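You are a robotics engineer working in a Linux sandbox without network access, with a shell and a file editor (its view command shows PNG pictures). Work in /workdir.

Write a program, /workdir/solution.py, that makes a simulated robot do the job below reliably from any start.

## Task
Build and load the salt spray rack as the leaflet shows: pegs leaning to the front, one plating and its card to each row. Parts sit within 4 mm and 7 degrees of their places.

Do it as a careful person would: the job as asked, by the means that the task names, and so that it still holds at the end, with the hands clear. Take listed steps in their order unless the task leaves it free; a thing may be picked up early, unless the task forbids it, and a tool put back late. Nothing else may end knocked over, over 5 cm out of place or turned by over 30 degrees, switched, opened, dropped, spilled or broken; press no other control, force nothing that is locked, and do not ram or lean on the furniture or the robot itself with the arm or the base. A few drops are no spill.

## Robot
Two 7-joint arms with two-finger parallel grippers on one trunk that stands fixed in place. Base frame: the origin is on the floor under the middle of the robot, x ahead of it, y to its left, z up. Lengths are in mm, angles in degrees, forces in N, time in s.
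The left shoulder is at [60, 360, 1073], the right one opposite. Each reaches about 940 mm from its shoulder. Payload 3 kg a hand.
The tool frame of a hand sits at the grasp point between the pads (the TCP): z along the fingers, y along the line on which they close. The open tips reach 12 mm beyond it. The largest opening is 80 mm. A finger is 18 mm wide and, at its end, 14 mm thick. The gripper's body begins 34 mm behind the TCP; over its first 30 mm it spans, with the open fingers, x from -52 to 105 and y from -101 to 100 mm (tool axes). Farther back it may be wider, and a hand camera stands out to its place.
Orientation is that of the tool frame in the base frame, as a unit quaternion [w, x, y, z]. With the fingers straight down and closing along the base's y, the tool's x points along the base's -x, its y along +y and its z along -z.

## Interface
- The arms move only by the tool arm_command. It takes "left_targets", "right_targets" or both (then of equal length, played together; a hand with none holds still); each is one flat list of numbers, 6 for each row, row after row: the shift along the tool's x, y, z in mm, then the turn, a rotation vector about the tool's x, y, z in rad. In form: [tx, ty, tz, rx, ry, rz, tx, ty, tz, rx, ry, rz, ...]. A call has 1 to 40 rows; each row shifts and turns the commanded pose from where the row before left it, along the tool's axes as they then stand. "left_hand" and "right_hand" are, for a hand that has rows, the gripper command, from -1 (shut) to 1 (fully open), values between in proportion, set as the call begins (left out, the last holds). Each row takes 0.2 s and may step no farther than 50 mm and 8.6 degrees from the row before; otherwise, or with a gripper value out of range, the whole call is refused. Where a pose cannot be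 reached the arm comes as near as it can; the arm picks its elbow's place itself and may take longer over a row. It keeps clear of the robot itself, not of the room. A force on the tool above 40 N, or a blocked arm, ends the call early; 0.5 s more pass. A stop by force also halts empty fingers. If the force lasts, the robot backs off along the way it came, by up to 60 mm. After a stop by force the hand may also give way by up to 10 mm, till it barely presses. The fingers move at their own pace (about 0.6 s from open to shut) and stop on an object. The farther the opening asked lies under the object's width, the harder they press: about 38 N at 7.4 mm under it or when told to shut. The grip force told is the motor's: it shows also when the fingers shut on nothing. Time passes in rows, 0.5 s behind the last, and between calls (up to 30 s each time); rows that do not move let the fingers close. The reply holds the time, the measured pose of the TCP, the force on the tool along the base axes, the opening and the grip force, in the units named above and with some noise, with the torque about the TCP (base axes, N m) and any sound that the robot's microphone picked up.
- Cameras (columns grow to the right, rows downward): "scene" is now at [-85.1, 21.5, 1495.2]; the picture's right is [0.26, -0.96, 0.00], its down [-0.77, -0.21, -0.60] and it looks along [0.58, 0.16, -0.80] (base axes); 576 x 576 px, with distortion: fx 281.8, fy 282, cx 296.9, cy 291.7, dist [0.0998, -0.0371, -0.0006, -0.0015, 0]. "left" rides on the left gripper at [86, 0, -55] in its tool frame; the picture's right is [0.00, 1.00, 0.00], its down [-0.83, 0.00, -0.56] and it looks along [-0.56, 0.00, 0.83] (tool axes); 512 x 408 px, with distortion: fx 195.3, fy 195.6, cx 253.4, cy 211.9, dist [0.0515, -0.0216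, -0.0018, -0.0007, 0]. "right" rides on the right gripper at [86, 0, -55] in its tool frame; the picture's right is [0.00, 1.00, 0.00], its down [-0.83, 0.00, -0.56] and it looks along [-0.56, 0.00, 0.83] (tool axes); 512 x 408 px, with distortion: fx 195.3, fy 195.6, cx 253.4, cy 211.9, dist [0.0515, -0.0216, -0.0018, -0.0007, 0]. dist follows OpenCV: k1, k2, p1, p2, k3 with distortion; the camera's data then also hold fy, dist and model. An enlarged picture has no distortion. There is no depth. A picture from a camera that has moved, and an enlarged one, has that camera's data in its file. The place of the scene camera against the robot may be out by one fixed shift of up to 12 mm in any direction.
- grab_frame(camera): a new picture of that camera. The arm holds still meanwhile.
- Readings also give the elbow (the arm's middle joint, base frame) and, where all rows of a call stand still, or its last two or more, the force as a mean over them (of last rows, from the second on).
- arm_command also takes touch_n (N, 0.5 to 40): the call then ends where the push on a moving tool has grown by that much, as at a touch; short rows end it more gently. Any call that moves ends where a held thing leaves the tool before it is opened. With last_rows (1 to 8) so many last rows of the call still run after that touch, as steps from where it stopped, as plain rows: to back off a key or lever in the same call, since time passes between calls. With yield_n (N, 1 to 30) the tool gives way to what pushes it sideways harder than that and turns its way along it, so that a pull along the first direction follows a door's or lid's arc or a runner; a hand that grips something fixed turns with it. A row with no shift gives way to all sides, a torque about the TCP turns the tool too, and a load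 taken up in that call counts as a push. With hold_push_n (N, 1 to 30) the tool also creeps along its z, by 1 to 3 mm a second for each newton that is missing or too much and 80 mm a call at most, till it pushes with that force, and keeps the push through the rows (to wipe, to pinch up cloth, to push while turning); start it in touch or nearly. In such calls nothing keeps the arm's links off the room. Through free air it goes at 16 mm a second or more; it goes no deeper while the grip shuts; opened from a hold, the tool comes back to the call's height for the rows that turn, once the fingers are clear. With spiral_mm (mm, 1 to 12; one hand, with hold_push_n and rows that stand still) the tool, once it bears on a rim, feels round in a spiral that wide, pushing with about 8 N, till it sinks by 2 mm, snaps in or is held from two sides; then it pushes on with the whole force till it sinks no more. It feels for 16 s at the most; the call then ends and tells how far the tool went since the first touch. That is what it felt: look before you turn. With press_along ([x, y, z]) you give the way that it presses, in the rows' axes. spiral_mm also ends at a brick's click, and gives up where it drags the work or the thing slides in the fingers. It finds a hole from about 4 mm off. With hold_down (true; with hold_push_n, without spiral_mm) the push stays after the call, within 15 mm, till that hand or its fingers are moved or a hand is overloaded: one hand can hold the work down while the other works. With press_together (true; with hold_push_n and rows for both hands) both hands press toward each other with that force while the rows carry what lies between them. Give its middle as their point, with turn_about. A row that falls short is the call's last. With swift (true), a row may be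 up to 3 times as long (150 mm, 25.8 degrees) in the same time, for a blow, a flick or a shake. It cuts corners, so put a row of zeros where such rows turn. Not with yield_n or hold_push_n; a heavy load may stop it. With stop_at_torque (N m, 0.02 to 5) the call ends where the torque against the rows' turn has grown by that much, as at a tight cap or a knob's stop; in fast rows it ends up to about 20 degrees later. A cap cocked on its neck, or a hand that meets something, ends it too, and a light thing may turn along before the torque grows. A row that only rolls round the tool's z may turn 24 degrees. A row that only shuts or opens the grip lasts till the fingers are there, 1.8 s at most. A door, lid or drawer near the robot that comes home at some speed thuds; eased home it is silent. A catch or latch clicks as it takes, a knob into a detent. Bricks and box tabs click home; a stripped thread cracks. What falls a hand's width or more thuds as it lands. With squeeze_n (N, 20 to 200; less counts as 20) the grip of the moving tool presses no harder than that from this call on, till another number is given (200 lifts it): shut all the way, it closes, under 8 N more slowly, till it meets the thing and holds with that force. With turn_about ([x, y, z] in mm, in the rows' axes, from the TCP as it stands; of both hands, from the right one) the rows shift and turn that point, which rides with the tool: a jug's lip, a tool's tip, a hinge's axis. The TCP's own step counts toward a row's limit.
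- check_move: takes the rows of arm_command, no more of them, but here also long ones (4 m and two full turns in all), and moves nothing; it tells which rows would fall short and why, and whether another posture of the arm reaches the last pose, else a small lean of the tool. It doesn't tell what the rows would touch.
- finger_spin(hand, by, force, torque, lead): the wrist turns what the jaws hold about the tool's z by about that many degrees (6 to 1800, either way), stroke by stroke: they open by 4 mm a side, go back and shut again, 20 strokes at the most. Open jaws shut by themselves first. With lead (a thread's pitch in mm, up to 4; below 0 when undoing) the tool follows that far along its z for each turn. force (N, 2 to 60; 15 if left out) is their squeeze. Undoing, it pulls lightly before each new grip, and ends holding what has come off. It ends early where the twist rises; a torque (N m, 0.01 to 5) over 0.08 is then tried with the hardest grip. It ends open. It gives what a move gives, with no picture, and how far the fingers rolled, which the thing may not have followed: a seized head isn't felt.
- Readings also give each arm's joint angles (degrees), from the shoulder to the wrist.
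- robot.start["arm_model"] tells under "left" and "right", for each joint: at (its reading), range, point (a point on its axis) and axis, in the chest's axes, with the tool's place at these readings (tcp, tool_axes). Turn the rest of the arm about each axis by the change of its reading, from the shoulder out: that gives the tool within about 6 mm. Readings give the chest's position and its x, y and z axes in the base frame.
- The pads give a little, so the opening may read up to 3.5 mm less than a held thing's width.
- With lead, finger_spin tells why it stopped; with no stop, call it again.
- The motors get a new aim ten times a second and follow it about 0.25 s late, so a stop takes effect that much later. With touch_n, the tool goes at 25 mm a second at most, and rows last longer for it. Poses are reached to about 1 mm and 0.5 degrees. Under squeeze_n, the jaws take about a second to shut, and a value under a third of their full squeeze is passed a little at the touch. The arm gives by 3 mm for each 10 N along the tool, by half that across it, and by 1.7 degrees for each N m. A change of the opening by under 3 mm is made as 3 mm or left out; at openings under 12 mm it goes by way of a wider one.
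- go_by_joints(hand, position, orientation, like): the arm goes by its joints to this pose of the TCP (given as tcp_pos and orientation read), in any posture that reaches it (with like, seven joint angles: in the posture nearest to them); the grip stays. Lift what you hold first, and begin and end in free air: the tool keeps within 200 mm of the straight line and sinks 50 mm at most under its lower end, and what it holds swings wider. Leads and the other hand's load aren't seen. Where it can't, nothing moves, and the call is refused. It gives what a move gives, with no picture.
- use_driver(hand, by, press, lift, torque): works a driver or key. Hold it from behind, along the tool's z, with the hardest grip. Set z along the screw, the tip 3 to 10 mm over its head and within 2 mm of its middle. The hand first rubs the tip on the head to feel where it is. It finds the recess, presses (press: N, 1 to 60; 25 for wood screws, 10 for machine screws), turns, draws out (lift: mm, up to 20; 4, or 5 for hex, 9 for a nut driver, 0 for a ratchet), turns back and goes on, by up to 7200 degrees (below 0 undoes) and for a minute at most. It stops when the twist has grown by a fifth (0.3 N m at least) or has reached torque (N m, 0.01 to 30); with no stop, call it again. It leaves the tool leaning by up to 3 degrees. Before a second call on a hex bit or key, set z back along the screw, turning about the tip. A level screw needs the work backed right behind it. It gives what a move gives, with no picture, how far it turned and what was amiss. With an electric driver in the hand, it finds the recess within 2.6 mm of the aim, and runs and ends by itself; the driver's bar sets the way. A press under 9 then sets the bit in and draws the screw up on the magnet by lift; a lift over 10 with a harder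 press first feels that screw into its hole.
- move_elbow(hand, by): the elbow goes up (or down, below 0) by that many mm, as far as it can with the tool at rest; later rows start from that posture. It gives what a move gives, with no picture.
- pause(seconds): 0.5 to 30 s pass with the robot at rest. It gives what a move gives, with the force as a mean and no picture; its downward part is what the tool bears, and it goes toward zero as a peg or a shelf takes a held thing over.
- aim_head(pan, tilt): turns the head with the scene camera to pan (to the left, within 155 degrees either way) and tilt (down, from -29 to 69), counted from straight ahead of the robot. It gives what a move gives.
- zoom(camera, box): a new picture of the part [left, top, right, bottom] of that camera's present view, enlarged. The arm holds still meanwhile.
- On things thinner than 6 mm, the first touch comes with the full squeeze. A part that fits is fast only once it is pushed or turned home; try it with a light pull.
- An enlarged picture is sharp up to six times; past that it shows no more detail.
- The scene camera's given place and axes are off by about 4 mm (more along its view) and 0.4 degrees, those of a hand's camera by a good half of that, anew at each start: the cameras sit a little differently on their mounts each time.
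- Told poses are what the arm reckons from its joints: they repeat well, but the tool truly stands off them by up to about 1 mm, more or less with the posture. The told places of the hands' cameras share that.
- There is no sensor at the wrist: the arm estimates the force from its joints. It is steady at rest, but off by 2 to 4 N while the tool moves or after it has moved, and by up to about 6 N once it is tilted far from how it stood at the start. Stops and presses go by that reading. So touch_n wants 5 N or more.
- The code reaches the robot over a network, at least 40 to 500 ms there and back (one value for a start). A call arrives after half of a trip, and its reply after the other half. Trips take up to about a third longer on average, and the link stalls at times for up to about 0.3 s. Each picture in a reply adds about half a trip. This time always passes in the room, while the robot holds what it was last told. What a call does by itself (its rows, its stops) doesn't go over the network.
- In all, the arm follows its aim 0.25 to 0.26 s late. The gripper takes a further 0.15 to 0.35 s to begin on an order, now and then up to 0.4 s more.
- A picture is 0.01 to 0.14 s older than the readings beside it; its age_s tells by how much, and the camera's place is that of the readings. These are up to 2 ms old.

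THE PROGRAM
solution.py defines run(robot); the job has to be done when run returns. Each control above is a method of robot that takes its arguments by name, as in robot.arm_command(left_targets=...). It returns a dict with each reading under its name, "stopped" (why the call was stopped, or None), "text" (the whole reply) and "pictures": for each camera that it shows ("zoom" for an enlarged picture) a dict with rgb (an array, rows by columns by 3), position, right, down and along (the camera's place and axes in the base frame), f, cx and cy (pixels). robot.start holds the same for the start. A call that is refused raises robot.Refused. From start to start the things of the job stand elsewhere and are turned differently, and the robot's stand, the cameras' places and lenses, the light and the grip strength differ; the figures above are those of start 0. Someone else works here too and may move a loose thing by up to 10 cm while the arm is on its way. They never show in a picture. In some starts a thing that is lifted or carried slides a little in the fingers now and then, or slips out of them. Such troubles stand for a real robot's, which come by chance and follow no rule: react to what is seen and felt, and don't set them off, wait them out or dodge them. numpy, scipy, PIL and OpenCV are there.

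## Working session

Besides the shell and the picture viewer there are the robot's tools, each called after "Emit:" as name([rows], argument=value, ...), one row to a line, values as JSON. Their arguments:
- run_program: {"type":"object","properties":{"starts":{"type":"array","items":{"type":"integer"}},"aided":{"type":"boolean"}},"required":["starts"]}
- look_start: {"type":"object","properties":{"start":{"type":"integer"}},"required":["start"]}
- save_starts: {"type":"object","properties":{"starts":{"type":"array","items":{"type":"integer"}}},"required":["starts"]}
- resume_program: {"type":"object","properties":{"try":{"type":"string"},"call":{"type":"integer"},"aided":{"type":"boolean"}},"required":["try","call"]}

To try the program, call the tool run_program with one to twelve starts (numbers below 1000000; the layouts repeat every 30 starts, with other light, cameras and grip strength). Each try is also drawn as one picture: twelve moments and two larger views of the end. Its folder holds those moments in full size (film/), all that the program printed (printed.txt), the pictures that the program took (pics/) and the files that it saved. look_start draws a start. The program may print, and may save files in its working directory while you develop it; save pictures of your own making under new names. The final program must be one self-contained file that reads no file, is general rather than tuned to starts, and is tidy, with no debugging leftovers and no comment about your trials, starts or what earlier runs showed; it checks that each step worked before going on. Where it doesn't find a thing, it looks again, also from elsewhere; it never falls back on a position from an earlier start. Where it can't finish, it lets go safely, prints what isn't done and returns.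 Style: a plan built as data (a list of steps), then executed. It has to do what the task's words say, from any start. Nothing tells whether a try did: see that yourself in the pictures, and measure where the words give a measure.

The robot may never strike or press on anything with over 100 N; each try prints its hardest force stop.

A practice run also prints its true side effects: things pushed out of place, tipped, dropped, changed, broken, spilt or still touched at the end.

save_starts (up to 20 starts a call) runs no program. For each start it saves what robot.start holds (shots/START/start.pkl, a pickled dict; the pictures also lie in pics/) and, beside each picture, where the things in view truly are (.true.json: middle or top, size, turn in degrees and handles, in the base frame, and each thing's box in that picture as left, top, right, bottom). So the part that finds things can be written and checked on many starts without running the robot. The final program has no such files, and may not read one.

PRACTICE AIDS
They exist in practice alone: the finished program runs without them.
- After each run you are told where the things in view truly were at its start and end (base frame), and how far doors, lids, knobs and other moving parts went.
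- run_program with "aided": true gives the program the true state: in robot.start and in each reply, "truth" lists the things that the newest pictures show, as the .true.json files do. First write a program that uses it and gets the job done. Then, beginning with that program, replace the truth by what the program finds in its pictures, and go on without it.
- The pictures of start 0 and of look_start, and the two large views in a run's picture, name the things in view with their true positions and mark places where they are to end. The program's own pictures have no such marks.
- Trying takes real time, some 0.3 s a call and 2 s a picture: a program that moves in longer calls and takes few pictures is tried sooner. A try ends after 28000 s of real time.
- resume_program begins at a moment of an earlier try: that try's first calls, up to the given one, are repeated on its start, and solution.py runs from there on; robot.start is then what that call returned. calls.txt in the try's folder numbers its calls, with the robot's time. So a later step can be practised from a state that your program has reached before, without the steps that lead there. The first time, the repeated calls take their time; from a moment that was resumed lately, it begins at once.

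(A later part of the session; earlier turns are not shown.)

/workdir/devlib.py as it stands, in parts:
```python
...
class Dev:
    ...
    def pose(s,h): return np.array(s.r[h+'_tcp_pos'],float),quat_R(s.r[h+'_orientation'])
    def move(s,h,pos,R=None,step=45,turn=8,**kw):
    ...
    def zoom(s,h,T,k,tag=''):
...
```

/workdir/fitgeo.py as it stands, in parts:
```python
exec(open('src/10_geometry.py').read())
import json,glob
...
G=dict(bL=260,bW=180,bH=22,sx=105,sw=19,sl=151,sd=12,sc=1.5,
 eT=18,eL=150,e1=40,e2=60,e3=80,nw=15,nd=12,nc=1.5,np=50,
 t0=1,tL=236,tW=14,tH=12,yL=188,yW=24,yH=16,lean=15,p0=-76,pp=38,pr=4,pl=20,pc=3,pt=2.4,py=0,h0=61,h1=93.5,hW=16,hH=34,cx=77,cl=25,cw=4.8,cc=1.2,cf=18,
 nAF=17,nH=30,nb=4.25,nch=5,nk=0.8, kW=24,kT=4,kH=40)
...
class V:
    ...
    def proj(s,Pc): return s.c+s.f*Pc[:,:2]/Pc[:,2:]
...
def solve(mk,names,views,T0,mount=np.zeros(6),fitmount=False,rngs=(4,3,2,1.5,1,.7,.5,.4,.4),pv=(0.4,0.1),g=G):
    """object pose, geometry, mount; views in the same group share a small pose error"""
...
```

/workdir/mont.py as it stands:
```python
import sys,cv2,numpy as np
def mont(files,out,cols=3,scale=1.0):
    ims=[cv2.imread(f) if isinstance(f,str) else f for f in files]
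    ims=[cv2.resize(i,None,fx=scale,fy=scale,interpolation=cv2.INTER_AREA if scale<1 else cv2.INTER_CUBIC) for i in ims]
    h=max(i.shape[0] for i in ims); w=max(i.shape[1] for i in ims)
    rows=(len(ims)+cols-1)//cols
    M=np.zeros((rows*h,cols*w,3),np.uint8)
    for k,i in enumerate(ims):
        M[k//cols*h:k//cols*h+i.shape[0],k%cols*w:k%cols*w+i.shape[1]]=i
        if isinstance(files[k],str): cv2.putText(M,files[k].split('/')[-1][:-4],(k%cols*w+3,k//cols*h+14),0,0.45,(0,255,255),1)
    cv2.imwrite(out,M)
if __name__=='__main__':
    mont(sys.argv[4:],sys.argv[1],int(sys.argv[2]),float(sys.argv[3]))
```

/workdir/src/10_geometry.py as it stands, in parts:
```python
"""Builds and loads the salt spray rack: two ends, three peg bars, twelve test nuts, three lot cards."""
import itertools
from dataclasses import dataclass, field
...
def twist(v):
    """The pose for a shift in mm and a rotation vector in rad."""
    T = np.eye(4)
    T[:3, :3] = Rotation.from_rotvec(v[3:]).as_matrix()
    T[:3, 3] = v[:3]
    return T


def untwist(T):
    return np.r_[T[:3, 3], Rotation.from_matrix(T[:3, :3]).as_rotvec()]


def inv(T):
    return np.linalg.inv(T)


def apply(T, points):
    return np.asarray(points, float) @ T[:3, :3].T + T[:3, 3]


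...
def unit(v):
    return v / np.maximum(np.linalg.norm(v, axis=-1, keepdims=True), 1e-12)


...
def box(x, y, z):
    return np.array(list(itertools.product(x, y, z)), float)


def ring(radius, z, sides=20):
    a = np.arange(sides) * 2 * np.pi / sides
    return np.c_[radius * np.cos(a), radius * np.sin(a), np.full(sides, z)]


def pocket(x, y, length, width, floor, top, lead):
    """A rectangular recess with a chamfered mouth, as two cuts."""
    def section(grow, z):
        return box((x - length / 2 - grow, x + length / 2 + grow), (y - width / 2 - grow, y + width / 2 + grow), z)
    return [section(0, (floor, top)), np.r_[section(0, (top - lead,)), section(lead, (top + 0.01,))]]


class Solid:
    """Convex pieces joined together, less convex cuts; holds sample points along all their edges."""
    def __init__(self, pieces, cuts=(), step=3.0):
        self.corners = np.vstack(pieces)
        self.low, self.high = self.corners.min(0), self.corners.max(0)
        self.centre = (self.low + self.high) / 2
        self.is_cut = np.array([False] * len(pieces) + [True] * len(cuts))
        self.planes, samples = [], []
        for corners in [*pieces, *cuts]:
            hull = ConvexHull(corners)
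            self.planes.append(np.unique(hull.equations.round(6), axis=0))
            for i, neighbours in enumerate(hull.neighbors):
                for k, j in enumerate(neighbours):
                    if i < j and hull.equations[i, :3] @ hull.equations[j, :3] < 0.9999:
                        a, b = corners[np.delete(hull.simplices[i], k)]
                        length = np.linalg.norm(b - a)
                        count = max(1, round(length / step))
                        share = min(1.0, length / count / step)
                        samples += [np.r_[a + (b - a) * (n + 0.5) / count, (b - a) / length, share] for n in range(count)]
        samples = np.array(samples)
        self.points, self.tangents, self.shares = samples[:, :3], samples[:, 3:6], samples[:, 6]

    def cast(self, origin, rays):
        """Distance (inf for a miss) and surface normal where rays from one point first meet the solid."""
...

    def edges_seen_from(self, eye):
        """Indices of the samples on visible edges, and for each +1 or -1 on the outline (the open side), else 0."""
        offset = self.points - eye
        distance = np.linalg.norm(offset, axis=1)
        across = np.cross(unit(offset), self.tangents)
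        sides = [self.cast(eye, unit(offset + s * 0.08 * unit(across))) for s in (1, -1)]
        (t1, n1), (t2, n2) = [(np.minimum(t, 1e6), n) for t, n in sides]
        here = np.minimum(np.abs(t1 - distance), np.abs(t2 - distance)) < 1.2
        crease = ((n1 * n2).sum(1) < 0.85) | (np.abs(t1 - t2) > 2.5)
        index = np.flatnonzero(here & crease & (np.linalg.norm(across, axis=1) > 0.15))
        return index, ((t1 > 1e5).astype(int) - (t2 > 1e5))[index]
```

View /workdir/pics/m.png

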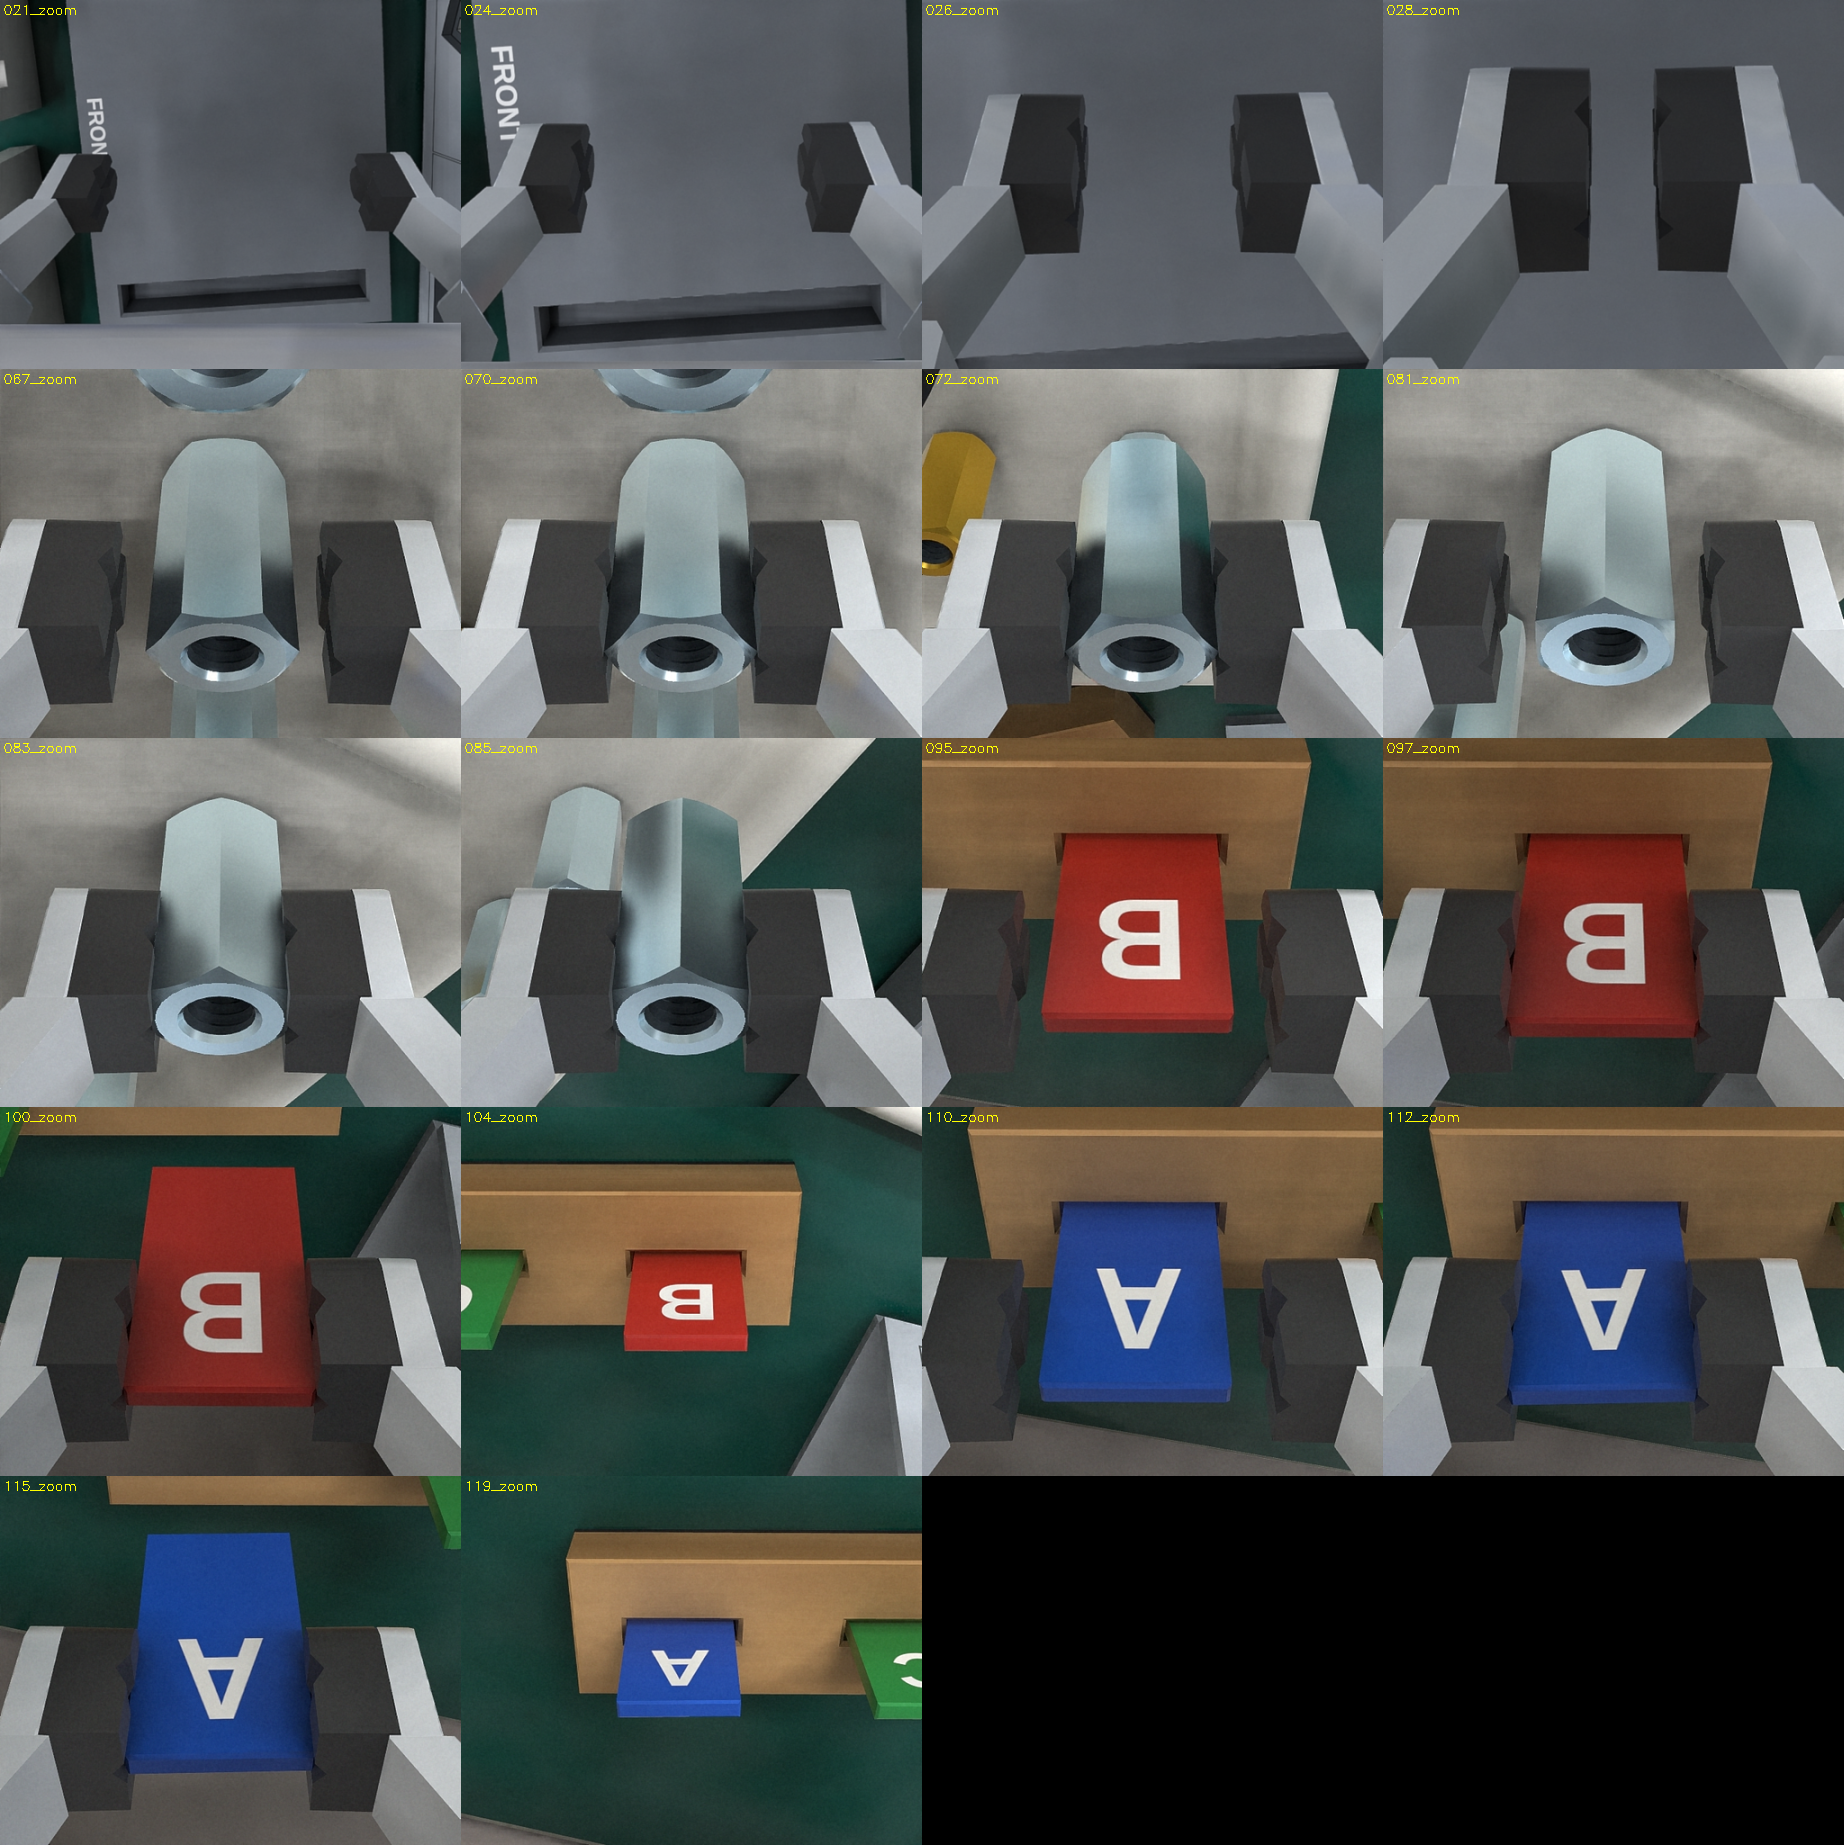

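```bash
cd /workdir && cat > fg4.py <<'E'
exec(open('fitgeo.py').read())
from mont import mont
import pickle
F=[f[:-4] for f in sorted(glob.glob('runs/010_start0/pics/*zoom.png'))]
G.update(sw=18.8,sl=150.8)
st=pickle.load(open('shots/0/start.pkl','rb'))
def P(p,q):
    T=np.eye(4); T[:3,:3]=Rotation.from_quat([*q[1:],q[0]]).as_matrix(); T[:3,3]=p; return T
print(json.load(open(F[5]+'.json')))
ms={}
for h,k in(('left',0),('right',9)):
    m,ims=solve(base,[],[V(f) for f in F[k:k+5]],pose(446,163,750,-86),fitmount=True,rngs=(5,4,3,2,1.5,1,.7,.5))
    ms[h]=m
    p=st['pictures'][h]; C=np.eye(4); C[:3,:3]=Rotation.from_matrix(np.array([p['right'],p['down'],p['along']]).T).as_matrix(); C[:3,3]=p['position']
    M=inv(P(st[h+'_tcp_pos'],st[h+'_orientation']))@C; print(h,untwist(M), untwist(M@twist(m)))
pickle.dump(ms,open('pics/ms.pkl','wb'))
tcp={'left':P([446,162.7,860.3],[-0.181, 0.682, 0.684, 0.183]),'right':P([445.5,162.9,860.],[-0.182, -0.68, 0.685, -0.186])}
g=dict(x0=-8.7,x1=8.7,z0=-5.5,z1=12,y0=0,y1=8.8,y2=13.8,t=0.0,ty=0.,yo=0.)
for h,k in(('left',5),('right',14)):
    print(h,untwist(inv(tcp[h])@V(F[k+1]).T))
    ims=[]
    for j,w in enumerate((80,50,24,8)):
        v=V(F[k+j]); C=inv(v.T@twist(ms[h]))@tcp[h]; im=cv2.resize(v.im,None,fx=1.8,fy=1.8,interpolation=cv2.INTER_CUBIC); im=np.clip(im*1.6,0,255).astype(np.uint8)
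        for s in(1,-1):
            M=Solid([box((-8.7,8.7),(s*w/2,s*(w/2+8.8)),(-5.5,12))],step=1)
            for p in v.proj(apply(C,M.points)): cv2.circle(im,tuple(np.round(((p+.5)*1.8-.5)*16).astype(int)),14,(0,0,255),-1,cv2.LINE_AA,4)
        ims.append(im)
    mont(ims[1:3],f'pics/f_{h}.png',2)
mont(['pics/f_left.png','pics/f_right.png'],'pics/m.png',1)
E
python3 fg4.py
```

```text
{'position': [445.3, 209.7, 949.8], 'right': [1.0, 0.0024, 0.004], 'down': [0.002, -0.9969, 0.0778], 'along': [0.0041, -0.0778, -0.9969], 'f': 339.7, 'cx': 255.4, 'cy': 75.9, 'age_s': 0.023}
pose [445.93 162.11 750.58] -86.28254164828365 mount [-0.65  1.99  0.46] [ 0.29 -0.06  0.32] sd [0.58 0.45 0.71] med 0.13412452510539907
  view [-0.02 -0.06 -0.02] [ 0.03 -0.    0.01]
  view [ 0.06 -0.15 -0.11] [ 0.    0.02 -0.  ]
  view [-0.    0.13  0.05] [ 0.   -0.02  0.02]
  view [-0.07  0.1   0.13] [-0.01  0.01 -0.  ]
  view [ 0.02 -0.   -0.04] [-0.02 -0.01 -0.01]
{}
left [ 85.79  -0.2  -53.97  -0.47  -0.47   1.52] [ 83.89  -0.84 -54.71  -0.46  -0.46   1.53]
pose [446.92 162.09 749.97] -86.22230529273975 mount [ 1.55 -0.63  1.32] [ 0.2  -0.02  0.01] sd [0.59 0.45 0.71] med 0.1409079309608927
  view [ 0.05  0.04 -0.19] [0. 0. 0.]
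  view [ 0.02 -0.08  0.31] [0.   0.   0.01]
  view [ 0.05  0.01 -0.11] [0.01 0.   0.  ]
  view [-0.05 -0.03  0.05] [ 0.03  0.03 -0.  ]
  view [-0.05  0.06 -0.05] [-0.03 -0.03 -0.01]
{}
right [ 85.3   -0.8  -54.3   -0.47  -0.47   1.52] [ 85.08   0.75 -52.86  -0.46  -0.47   1.52]
left [ 85.31  -0.3  -54.25  -0.47  -0.47   1.52]
right [ 85.91  -0.31 -54.04  -0.47  -0.47   1.52]
```

View /workdir/pics/m.png

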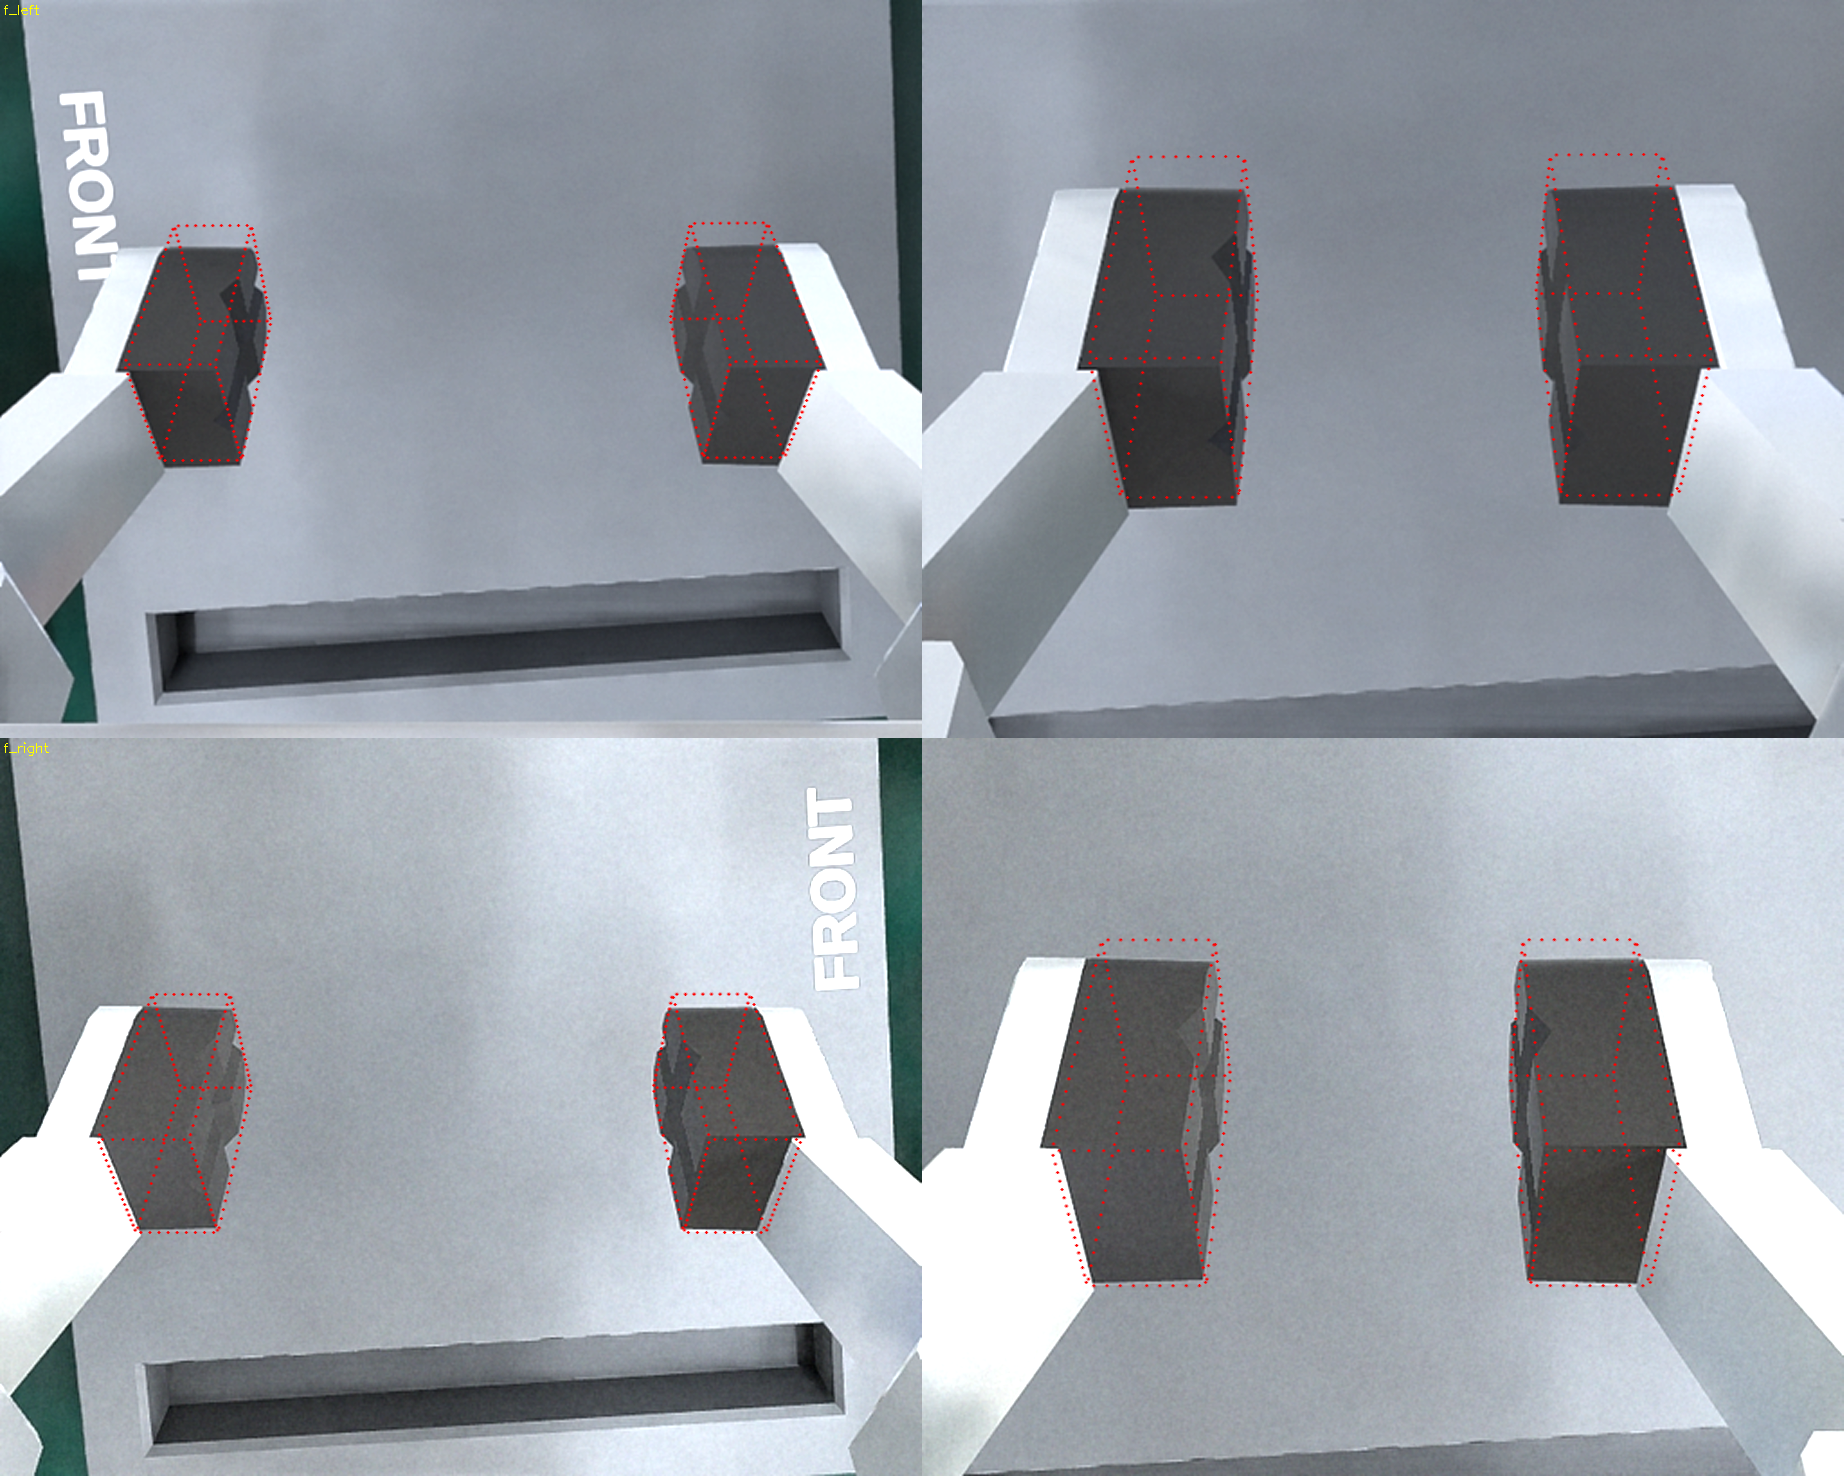

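```bash
cd /workdir && python3 - <<'E'
s=open('src/10_geometry.py').read()
s=s.replace('''        self.corners = np.vstack(pieces)
''','''        self.pieces = pieces
        self.corners = np.vstack(pieces)
''')
a=s.index('    def edges_seen_from')
s=s[:a]+'''    def edges_seen_from(self, eye):
        """Indices of the samples that lie on a visible crease or outline."""
        offset = self.points - eye
        distance = np.linalg.norm(offset, axis=1)
        across = np.cross(unit(offset), self.tangents)
        sides = [self.cast(eye, unit(offset + s * 0.08 * unit(across))) for s in (1, -1)]
        (t1, n1), (t2, n2) = [(np.minimum(t, 1e6), n) for t, n in sides]
        here = np.minimum(np.abs(t1 - distance), np.abs(t2 - distance)) < 1.2
        crease = ((n1 * n2).sum(1) < 0.85) | (np.abs(t1 - t2) > 2.5)
        return np.flatnonzero(here & crease & (np.linalg.norm(across, axis=1) > 0.15))

    def distance(self, points, limit):
        """A lower bound on the distance to the nearest of the points (below 0 inside), at most limit."""
        near = points[((points > self.low - limit) & (points < self.high + limit)).all(1)]
        depth = np.array([(near @ planes[:, :3].T + planes[:, 3]).max(1) for planes in self.planes])
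        return np.vstack([depth[~self.is_cut].min(0), -depth[self.is_cut]]).max(0).min(initial=limit)


@dataclass(eq=False)
class Body:
    solid: Solid
    pose: np.ndarray

    @property
    def centre(self):
        return apply(self.pose, self.solid.centre)

    @property
    def corners(self):
        return apply(self.pose, self.solid.corners)

    def moved(self, move):
        return Body(self.solid, move @ self.pose)

    def hides(self, eye, points):
        """Which of the points this body hides from the eye."""
        local = inv(self.pose)
        eye, points = apply(local, eye), apply(local, points)
        if (np.minimum(eye, points.min(0)) > self.solid.high).any() or (np.maximum(eye, points.max(0)) < self.solid.low).any():
            return np.zeros(len(points), bool)
        return self.solid.cast(eye, unit(points - eye))[0] < np.linalg.norm(points - eye, axis=1) - 0.5

    def clearance(self, other, limit):
        """The gap between two bodies, at most limit."""
        relative = inv(self.pose) @ other.pose
        corners = apply(relative, other.solid.corners)
        if (corners.min(0) > self.solid.high + limit).any() or (corners.max(0) < self.solid.low - limit).any():
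            return limit
        return min(self.solid.distance(apply(relative, other.solid.points), limit),
                   other.solid.distance(apply(inv(relative), self.solid.points), limit))
'''
open('src/10_geometry.py','w').write(s)
E
cat > src/20_parts.py <<'E'


# ---------------------------------------------------------------- the things, each with its origin under its middle

BENCH = 750.0
SLOT_X, SLOT_FLOOR = 105.0, 10.0
STEPS = {"front": (-50.0, 40.0), "middle": (0.0, 60.0), "back": (50.0, 80.0)}
NOTCH_DEPTH = 12.0
PEGS = [pose(x, 0, 16, roll=15) for x in (-76, -38, 0, 38)]
CARD_SLOT = pose(77, 0, 20)


def end_solid():
    pieces = []
    for y, top in STEPS.values():
        pieces.append(box((-9, 9), (y - 25, y + 25), (0, top - NOTCH_DEPTH)))
        for s in (-1, 1):
            pieces.append(np.r_[box((-9, 9), (y + s * 25, y + s * 7.4), (0, top - 1.5)),
                                box((-9, 9), (y + s * 25, y + s * 8.9), (top,))])
    return Solid(pieces, step=2.5)


def bar_solid():
    tenons = box((-118, 118), (-7, 7), (0.5, 12))
    beam = np.r_[box((-94.5, 94.5), (-12,), (0, 12.8)), box((-94.5, 94.5), (12,), (0, 19.2))]
    holder = box((60.7, 93.3), (-8, 8), (5, 34))
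    peg = np.r_[ring(3.5, -2), ring(3.5, 17), ring(2, 20)]
    return Solid([tenons, beam, holder, *(apply(T, peg) for T in PEGS)],
                 pocket(CARD_SLOT[0, 3], 0, 24.6, 4.6, CARD_SLOT[2, 3], 34, 1.0), step=2.5)


def nut_solid():
    body = np.r_[ring(9.8, 1.3, 6), ring(9.8, 28.7, 6), ring(8.4, 0, 24), ring(8.4, 30, 24)]
    bore = [np.r_[ring(4.5, -1), ring(4.5, 31)], np.r_[ring(4.5, 29.2), ring(5.25, 30.01)], np.r_[ring(4.5, 0.8), ring(5.25, -0.01)]]
    return Solid([body], bore, step=1.5)


@functools.cache
def hand_solid(opening, with_camera=True):
    """The gripper in its tool frame, with the wrist behind it."""
    pieces = [np.r_[box((-19, 19), (-100, 100), (-34,)), box((-31, 31), (-103, 103), (-100,))],
              box((-52, -28), (-18, 18), (-80, -40)), np.r_[ring(50, -100, 12), ring(58, -330, 12)]]
    for s in (-1, 1):
        def finger(inner, outer, half_width, z):
            return box((-half_width, half_width), (s * (opening / 2 + inner), s * (opening / 2 + outer)), z)
        pieces += [finger(0, 14, 9, (-6.5, 12)), np.r_[finger(8, 14.5, 9, (-6.5,)), finger(16, 26, 10.5, (-22,))],
                   finger(10, 26, 10.5, (-34, -22))]
    if with_camera:
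        pieces += [apply(pose(92.5, 0, -64.5, pitch=-34), box((-12, 12), (-14, 14), (-11, 11))),
                   np.r_[box((30,), (-6, 6), (-98, -86)), box((85,), (-6, 6), (-74, -62))]]
    return Solid(pieces, step=6.0)


BASE = Solid([box((-130, 130), (-90, 90), (0, 22))],
             [cut for s in (-1, 1) for cut in pocket(s * SLOT_X, 0, 18.8, 150.8, SLOT_FLOOR, 22, 1.5)], step=4.0)
END, BAR, NUT = end_solid(), bar_solid(), nut_solid()
CARD = Solid([box((-12, 12), (-2, 2), (0, 40))], step=1.5)
STAND = Solid([box((-75, 75), (-18, 18), (0, 18))], [cut for x in (-50, 0, 50) for cut in pocket(x, 0, 26, 6, 5, 18, 0.5)])
LEAFLET = Solid([apply(pose(roll=-16), box((-210, 210), (0, 0.5), (0, 297)))], step=6.0)
E
sed -i 's/^import itertools/import functools\nimport itertools/' src/10_geometry.py
cat > src/30_vision.py <<'E'


# ---------------------------------------------------------------- pictures

class View:
    """An undistorted picture, the pose of its camera, and the bodies of the robot that stand in its way."""

    def __init__(self, picture, camera_pose, white, screens=()):
        self.pose, self.white, self.screens = camera_pose, white, list(screens)
        self.eye = camera_pose[:3, 3]
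        self.focal, self.middle = picture["f"], np.array([picture["cx"], picture["cy"]])
        self.rgb = cv2.GaussianBlur(np.asarray(picture["rgb"], np.float32), (0, 0), 0.8)

    def pixels(self, points):
        local = apply(inv(self.pose), points)
        return self.middle + self.focal * local[..., :2] / np.maximum(local[..., 2:], 1e-3)

    def shows(self, points, screens=()):
        pixels = self.pixels(points)
        seen = ((pixels > 3) & (pixels < np.array(self.rgb.shape[1::-1]) - 4)).all(1)
        for body in [*self.screens, *screens]:
            if seen.any():
                seen[seen] = ~body.hides(self.eye, points[seen])
        return seen

    def sample(self, image, pixels, border=cv2.BORDER_CONSTANT):
        return cv2.remap(image, np.clip(pixels, -9e3, 9e3).astype(np.float32), None, cv2.INTER_LINEAR, borderMode=border)


# ---------------------------------------------------------------- fitting edges

class Edges:
    """The edges of some bodies that one view should show: points, directions and weights."""

    def __init__(self, view, bodies, screens):
        rows = []
        for body in bodies:
            solid = body.solid
            index = solid.edges_seen_from(apply(inv(body.pose), view.eye))
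            found = np.c_[apply(body.pose, solid.points[index]), solid.tangents[index] @ body.pose[:3, :3].T, solid.shares[index]]
            rows.append(found[view.shows(found[:, :3], [other for other in [*bodies, *screens] if other is not body])])
        rows = np.vstack(rows)
        rows = rows[::len(rows) // 700 + 1]
        self.view, self.points, self.tangents, self.weights = view, rows[:, :3], rows[:, 3:6], rows[:, 6]

    def place(self, move, frame):
        """Projects the moved edges, and reckons by how many pixels a twist of frame shifts each across itself."""
        view = self.view
        points = apply(move, self.points)
        self.pixels = view.pixels(points)
        self.along = unit(view.pixels(points + 0.1 * self.tangents @ move[:3, :3].T) - self.pixels)
        self.across = self.along[:, ::-1] * [-1, 1]
        depth = apply(inv(view.pose), points)[:, 2:]
        slope = np.c_[view.focal * self.across, -(self.across * (self.pixels - view.middle)).sum(1)] / depth
        slope = slope @ view.pose[:3, :3].T @ frame[:3, :3]
        self.per_mm = np.linalg.norm(slope, axis=1)
        self.jacobian = np.c_[slope, np.cross(apply(inv(frame), points), slope)]

    def contrast(self, half):
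        """The picture's slope across each edge, from half pixels on one side to as many on the other."""
        line = self.pixels[:, None] + np.arange(-half - 1, half + 2)[:, None] * self.across[:, None]
        profile = np.mean([self.view.sample(self.view.rgb, line + k * self.along[:, None], cv2.BORDER_REPLICATE)
                           for k in (-3, -1.5, 0, 1.5, 3)], axis=0)
        return np.linalg.norm(profile[:, 2:] - profile[:, :-2], axis=2) / 2

    def votes(self, twists):
        """For each twist, the weight of the edges that it brings near an edge in the picture."""
        shifts = self.jacobian.astype(np.float32) @ twists.T.astype(np.float32)
        half, slack = int(min(3 * shifts.std(1).max(), 200)) + 3, int(0.25 * shifts.std()) + 1
        contrast = self.contrast(half)
        strength = np.maximum(contrast - 1.5, 0) / (contrast + 5)
        strength = cv2.blur(cv2.dilate(strength, np.ones((1, 2 * slack - 1))), (slack | 1, 1))
        columns = np.clip(np.rint(shifts).astype(int) + half, 0, 2 * half)
        return self.weights @ np.take_along_axis(strength, columns, 1)

    def nearest(self, within):
        """The offset in mm to the most likely edge in the picture, and how sure that edge is."""
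        reach = np.maximum(2.0, within * self.per_mm)[:, None]
        half = int(np.median(reach)) + 2
        contrast, offsets = self.contrast(half), np.arange(1 - half, half)
        before, at, after = contrast[:, :-2], contrast[:, 1:-1], contrast[:, 2:]
        score = ((at >= after) & (at > before) & (at > 2.5)) * np.sqrt(np.minimum(at, 30)) * np.exp(-1.5 * (offsets / reach) ** 2)
        best = np.arange(len(score)), score.argmax(1)
        fraction = 0.5 * (before[best] - after[best]) / np.minimum(before[best] - 2 * at[best] + after[best], -1e-6)
        return (offsets[best[1]] + np.clip(fraction, -1, 1)) / self.per_mm, (score[best] > 0) * np.minimum(at[best] / 12, 1)


@dataclass
class Fit:
    move: np.ndarray
    support: float


def fit(bodies, views, frame, spread, screens=()):
    """Finds the one move, of about spread (mm, degrees) in frame's axes, that lays the bodies' edges on the pictures'."""
    sigma = np.r_[spread[:3], np.radians(spread[3:])]
    guesses = np.random.default_rng(0).normal(size=(3000, 6))
    guesses[0] = 0
    x = np.zeros(6)
    for stage in (1.0, 0.45, 0.2, 0.08, -0.8, -0.5, -0.4):
        moved = frame @ twist(x)
        if stage in (1.0, 0.45, -0.8):
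            anchor = moved
            edges = [Edges(view, [body.moved(moved @ inv(frame)) for body in bodies], screens) for view in views]
            edges = [e for e in edges if len(e.points) >= 8]
            if not edges:
                return Fit(np.eye(4), 0.0)
        for e in edges:
            e.place(moved @ inv(anchor), moved)
        weights = np.concatenate([e.weights for e in edges])
        if stage > 0:
            steps = guesses * sigma * stage
            score = sum(e.votes(steps) for e in edges) / weights.sum() - 0.002 * (((x + steps) / sigma) ** 2).sum(1)
            step = steps[score.argmax()]
        else:
            offsets, sureness = np.hstack([e.nearest(-stage) for e in edges])
            per_mm = np.concatenate([e.per_mm for e in edges])
            jacobian = np.vstack([e.jacobian for e in edges]) / per_mm[:, None]
            noise, step = np.maximum(0.15, 0.5 / per_mm), np.zeros(6)
            for _ in range(6):
                misfit = (offsets - jacobian @ step) / noise
                w = weights * sureness / (1 + misfit ** 2) / (3 * noise) ** 2
                step = np.linalg.solve(jacobian.T @ (jacobian * w[:, None]) + np.diag(sigma ** -2),
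                                       jacobian.T @ (w * offsets) - x / sigma ** 2)
        x = untwist(twist(x) @ twist(step))
    return Fit(frame @ twist(x) @ inv(frame), weights @ ((sureness > 0) & (np.abs(misfit) < 2.5)) / weights.sum())
E
cat > vt.py <<'E'
import glob,json,time,pickle,sys
exec(''.join(open(f).read() for f in sorted(glob.glob('src/[123]*.py'))))
from mont import mont
np.set_printoptions(precision=2,suppress=True,linewidth=170)
def load(f,fix=np.eye(4),screens=()):
    j=json.load(open(f+'.json')); j['rgb']=cv2.imread(f+'.png')[...,::-1]
    T=np.eye(4); T[:3,:3]=Rotation.from_matrix(np.array([j['right'],j['down'],j['along']]).T).as_matrix(); T[:3,3]=j['position']
    v=View(j,T@fix,np.array([125.,130,133]),screens); v.name=f; v.raw=j['rgb']; return v
def zooms(run): return [f[:-4] for f in sorted(glob.glob(f'runs/{run}/pics/*zoom.png'))]
def draw(v,bodies,screens=(),k=1.2,gain=1.0):
    im=cv2.resize(np.clip(v.raw[...,::-1]*gain,0,255).astype(np.uint8),None,fx=k,fy=k,interpolation=cv2.INTER_CUBIC)
    if bodies:
        e=Edges(v,bodies,screens)
        for p in v.pixels(e.points): cv2.circle(im,tuple(np.round(((p+.5)*k-.5)*16).astype(int)),14,(0,0,255),-1,cv2.LINE_AA,4)
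    return im
def truth(s): return json.load(open(glob.glob(f'shots/{s%30}/pics/*scene*.true.json')[0]))['things']
def eul(T): return np.r_[T[:3,3],Rotation.from_matrix(T[:3,:3]).as_euler('ZYX',degrees=True)]
def QP(p,q):
    T=np.eye(4); T[:3,:3]=Rotation.from_quat([*q[1:],q[0]]).as_matrix(); T[:3,3]=p; return T
E
cat > t1.py <<'E'
exec(open('vt.py').read())
F=zooms('010_start0'); ms=pickle.load(open('pics/ms.pkl','rb'))
tcp={'left':QP([446,162.7,860.3],[-0.181, 0.682, 0.684, 0.183]),'right':QP([445.5,162.9,860.],[-0.182, -0.68, 0.685, -0.186])}
def pads(w,z0=-6.2,z1=10.3,y0=0.2,y1=9.1,x=8.7): return Solid([box((-x,x),(s*(w/2+y0),s*(w/2+y1)),(z0,z1)) for s in(1,-1)],step=0.7)
ims=[]
for h,k in(('left',5),('right',14)):
    for j,w in enumerate((80,50,24,8)):
        v=load(F[k+j],twist(ms[h])); b=Body(pads(w),tcp[h]); t=time.time()
        r=fit([b],[v],tcp[h],(2,2,2,.3,.3,.3)); print(h,w,eul(inv(tcp[h])@r.move@tcp[h]),r.support,time.time()-t)
        if j in(1,2): ims.append(draw(v,[b.moved(r.move)],k=1.8,gain=1.6))
mont(ims,'pics/m.png',2)
E
python3 t1.py
```

```text
left 80 [-0.54 -0.03  0.96 -0.    0.03  0.07] 0.519793613707165 0.10164856910705566
left 50 [ 0.12 -0.14  1.48  0.03 -0.01 -0.13] 0.5471411454589024 0.08002853393554688
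left 24 [-4.46 -0.05  2.3   0.03 -0.02 -0.  ] 0.713711957824107 0.08068537712097168
left 8 [ 1.25 -0.07  3.99 -0.1   0.01  0.01] 0.46809956093332367 0.06107068061828613
right 80 [ 0.12 -0.44  1.62  0.01  0.05 -0.17] 0.5469200814761562 0.0940852165222168
right 50 [ 0.79 -0.24  2.07 -0.01  0.01  0.13] 0.5796314102564101 0.07701492309570312
right 24 [-3.62 -0.37  2.81 -0.07 -0.04 -0.1 ] 0.7511924874191226 0.08085107803344727
right 8 [ 1.25 -0.35  4.53  0.03  0.01  0.01] 0.5072141736254836 0.06057286262512207
```

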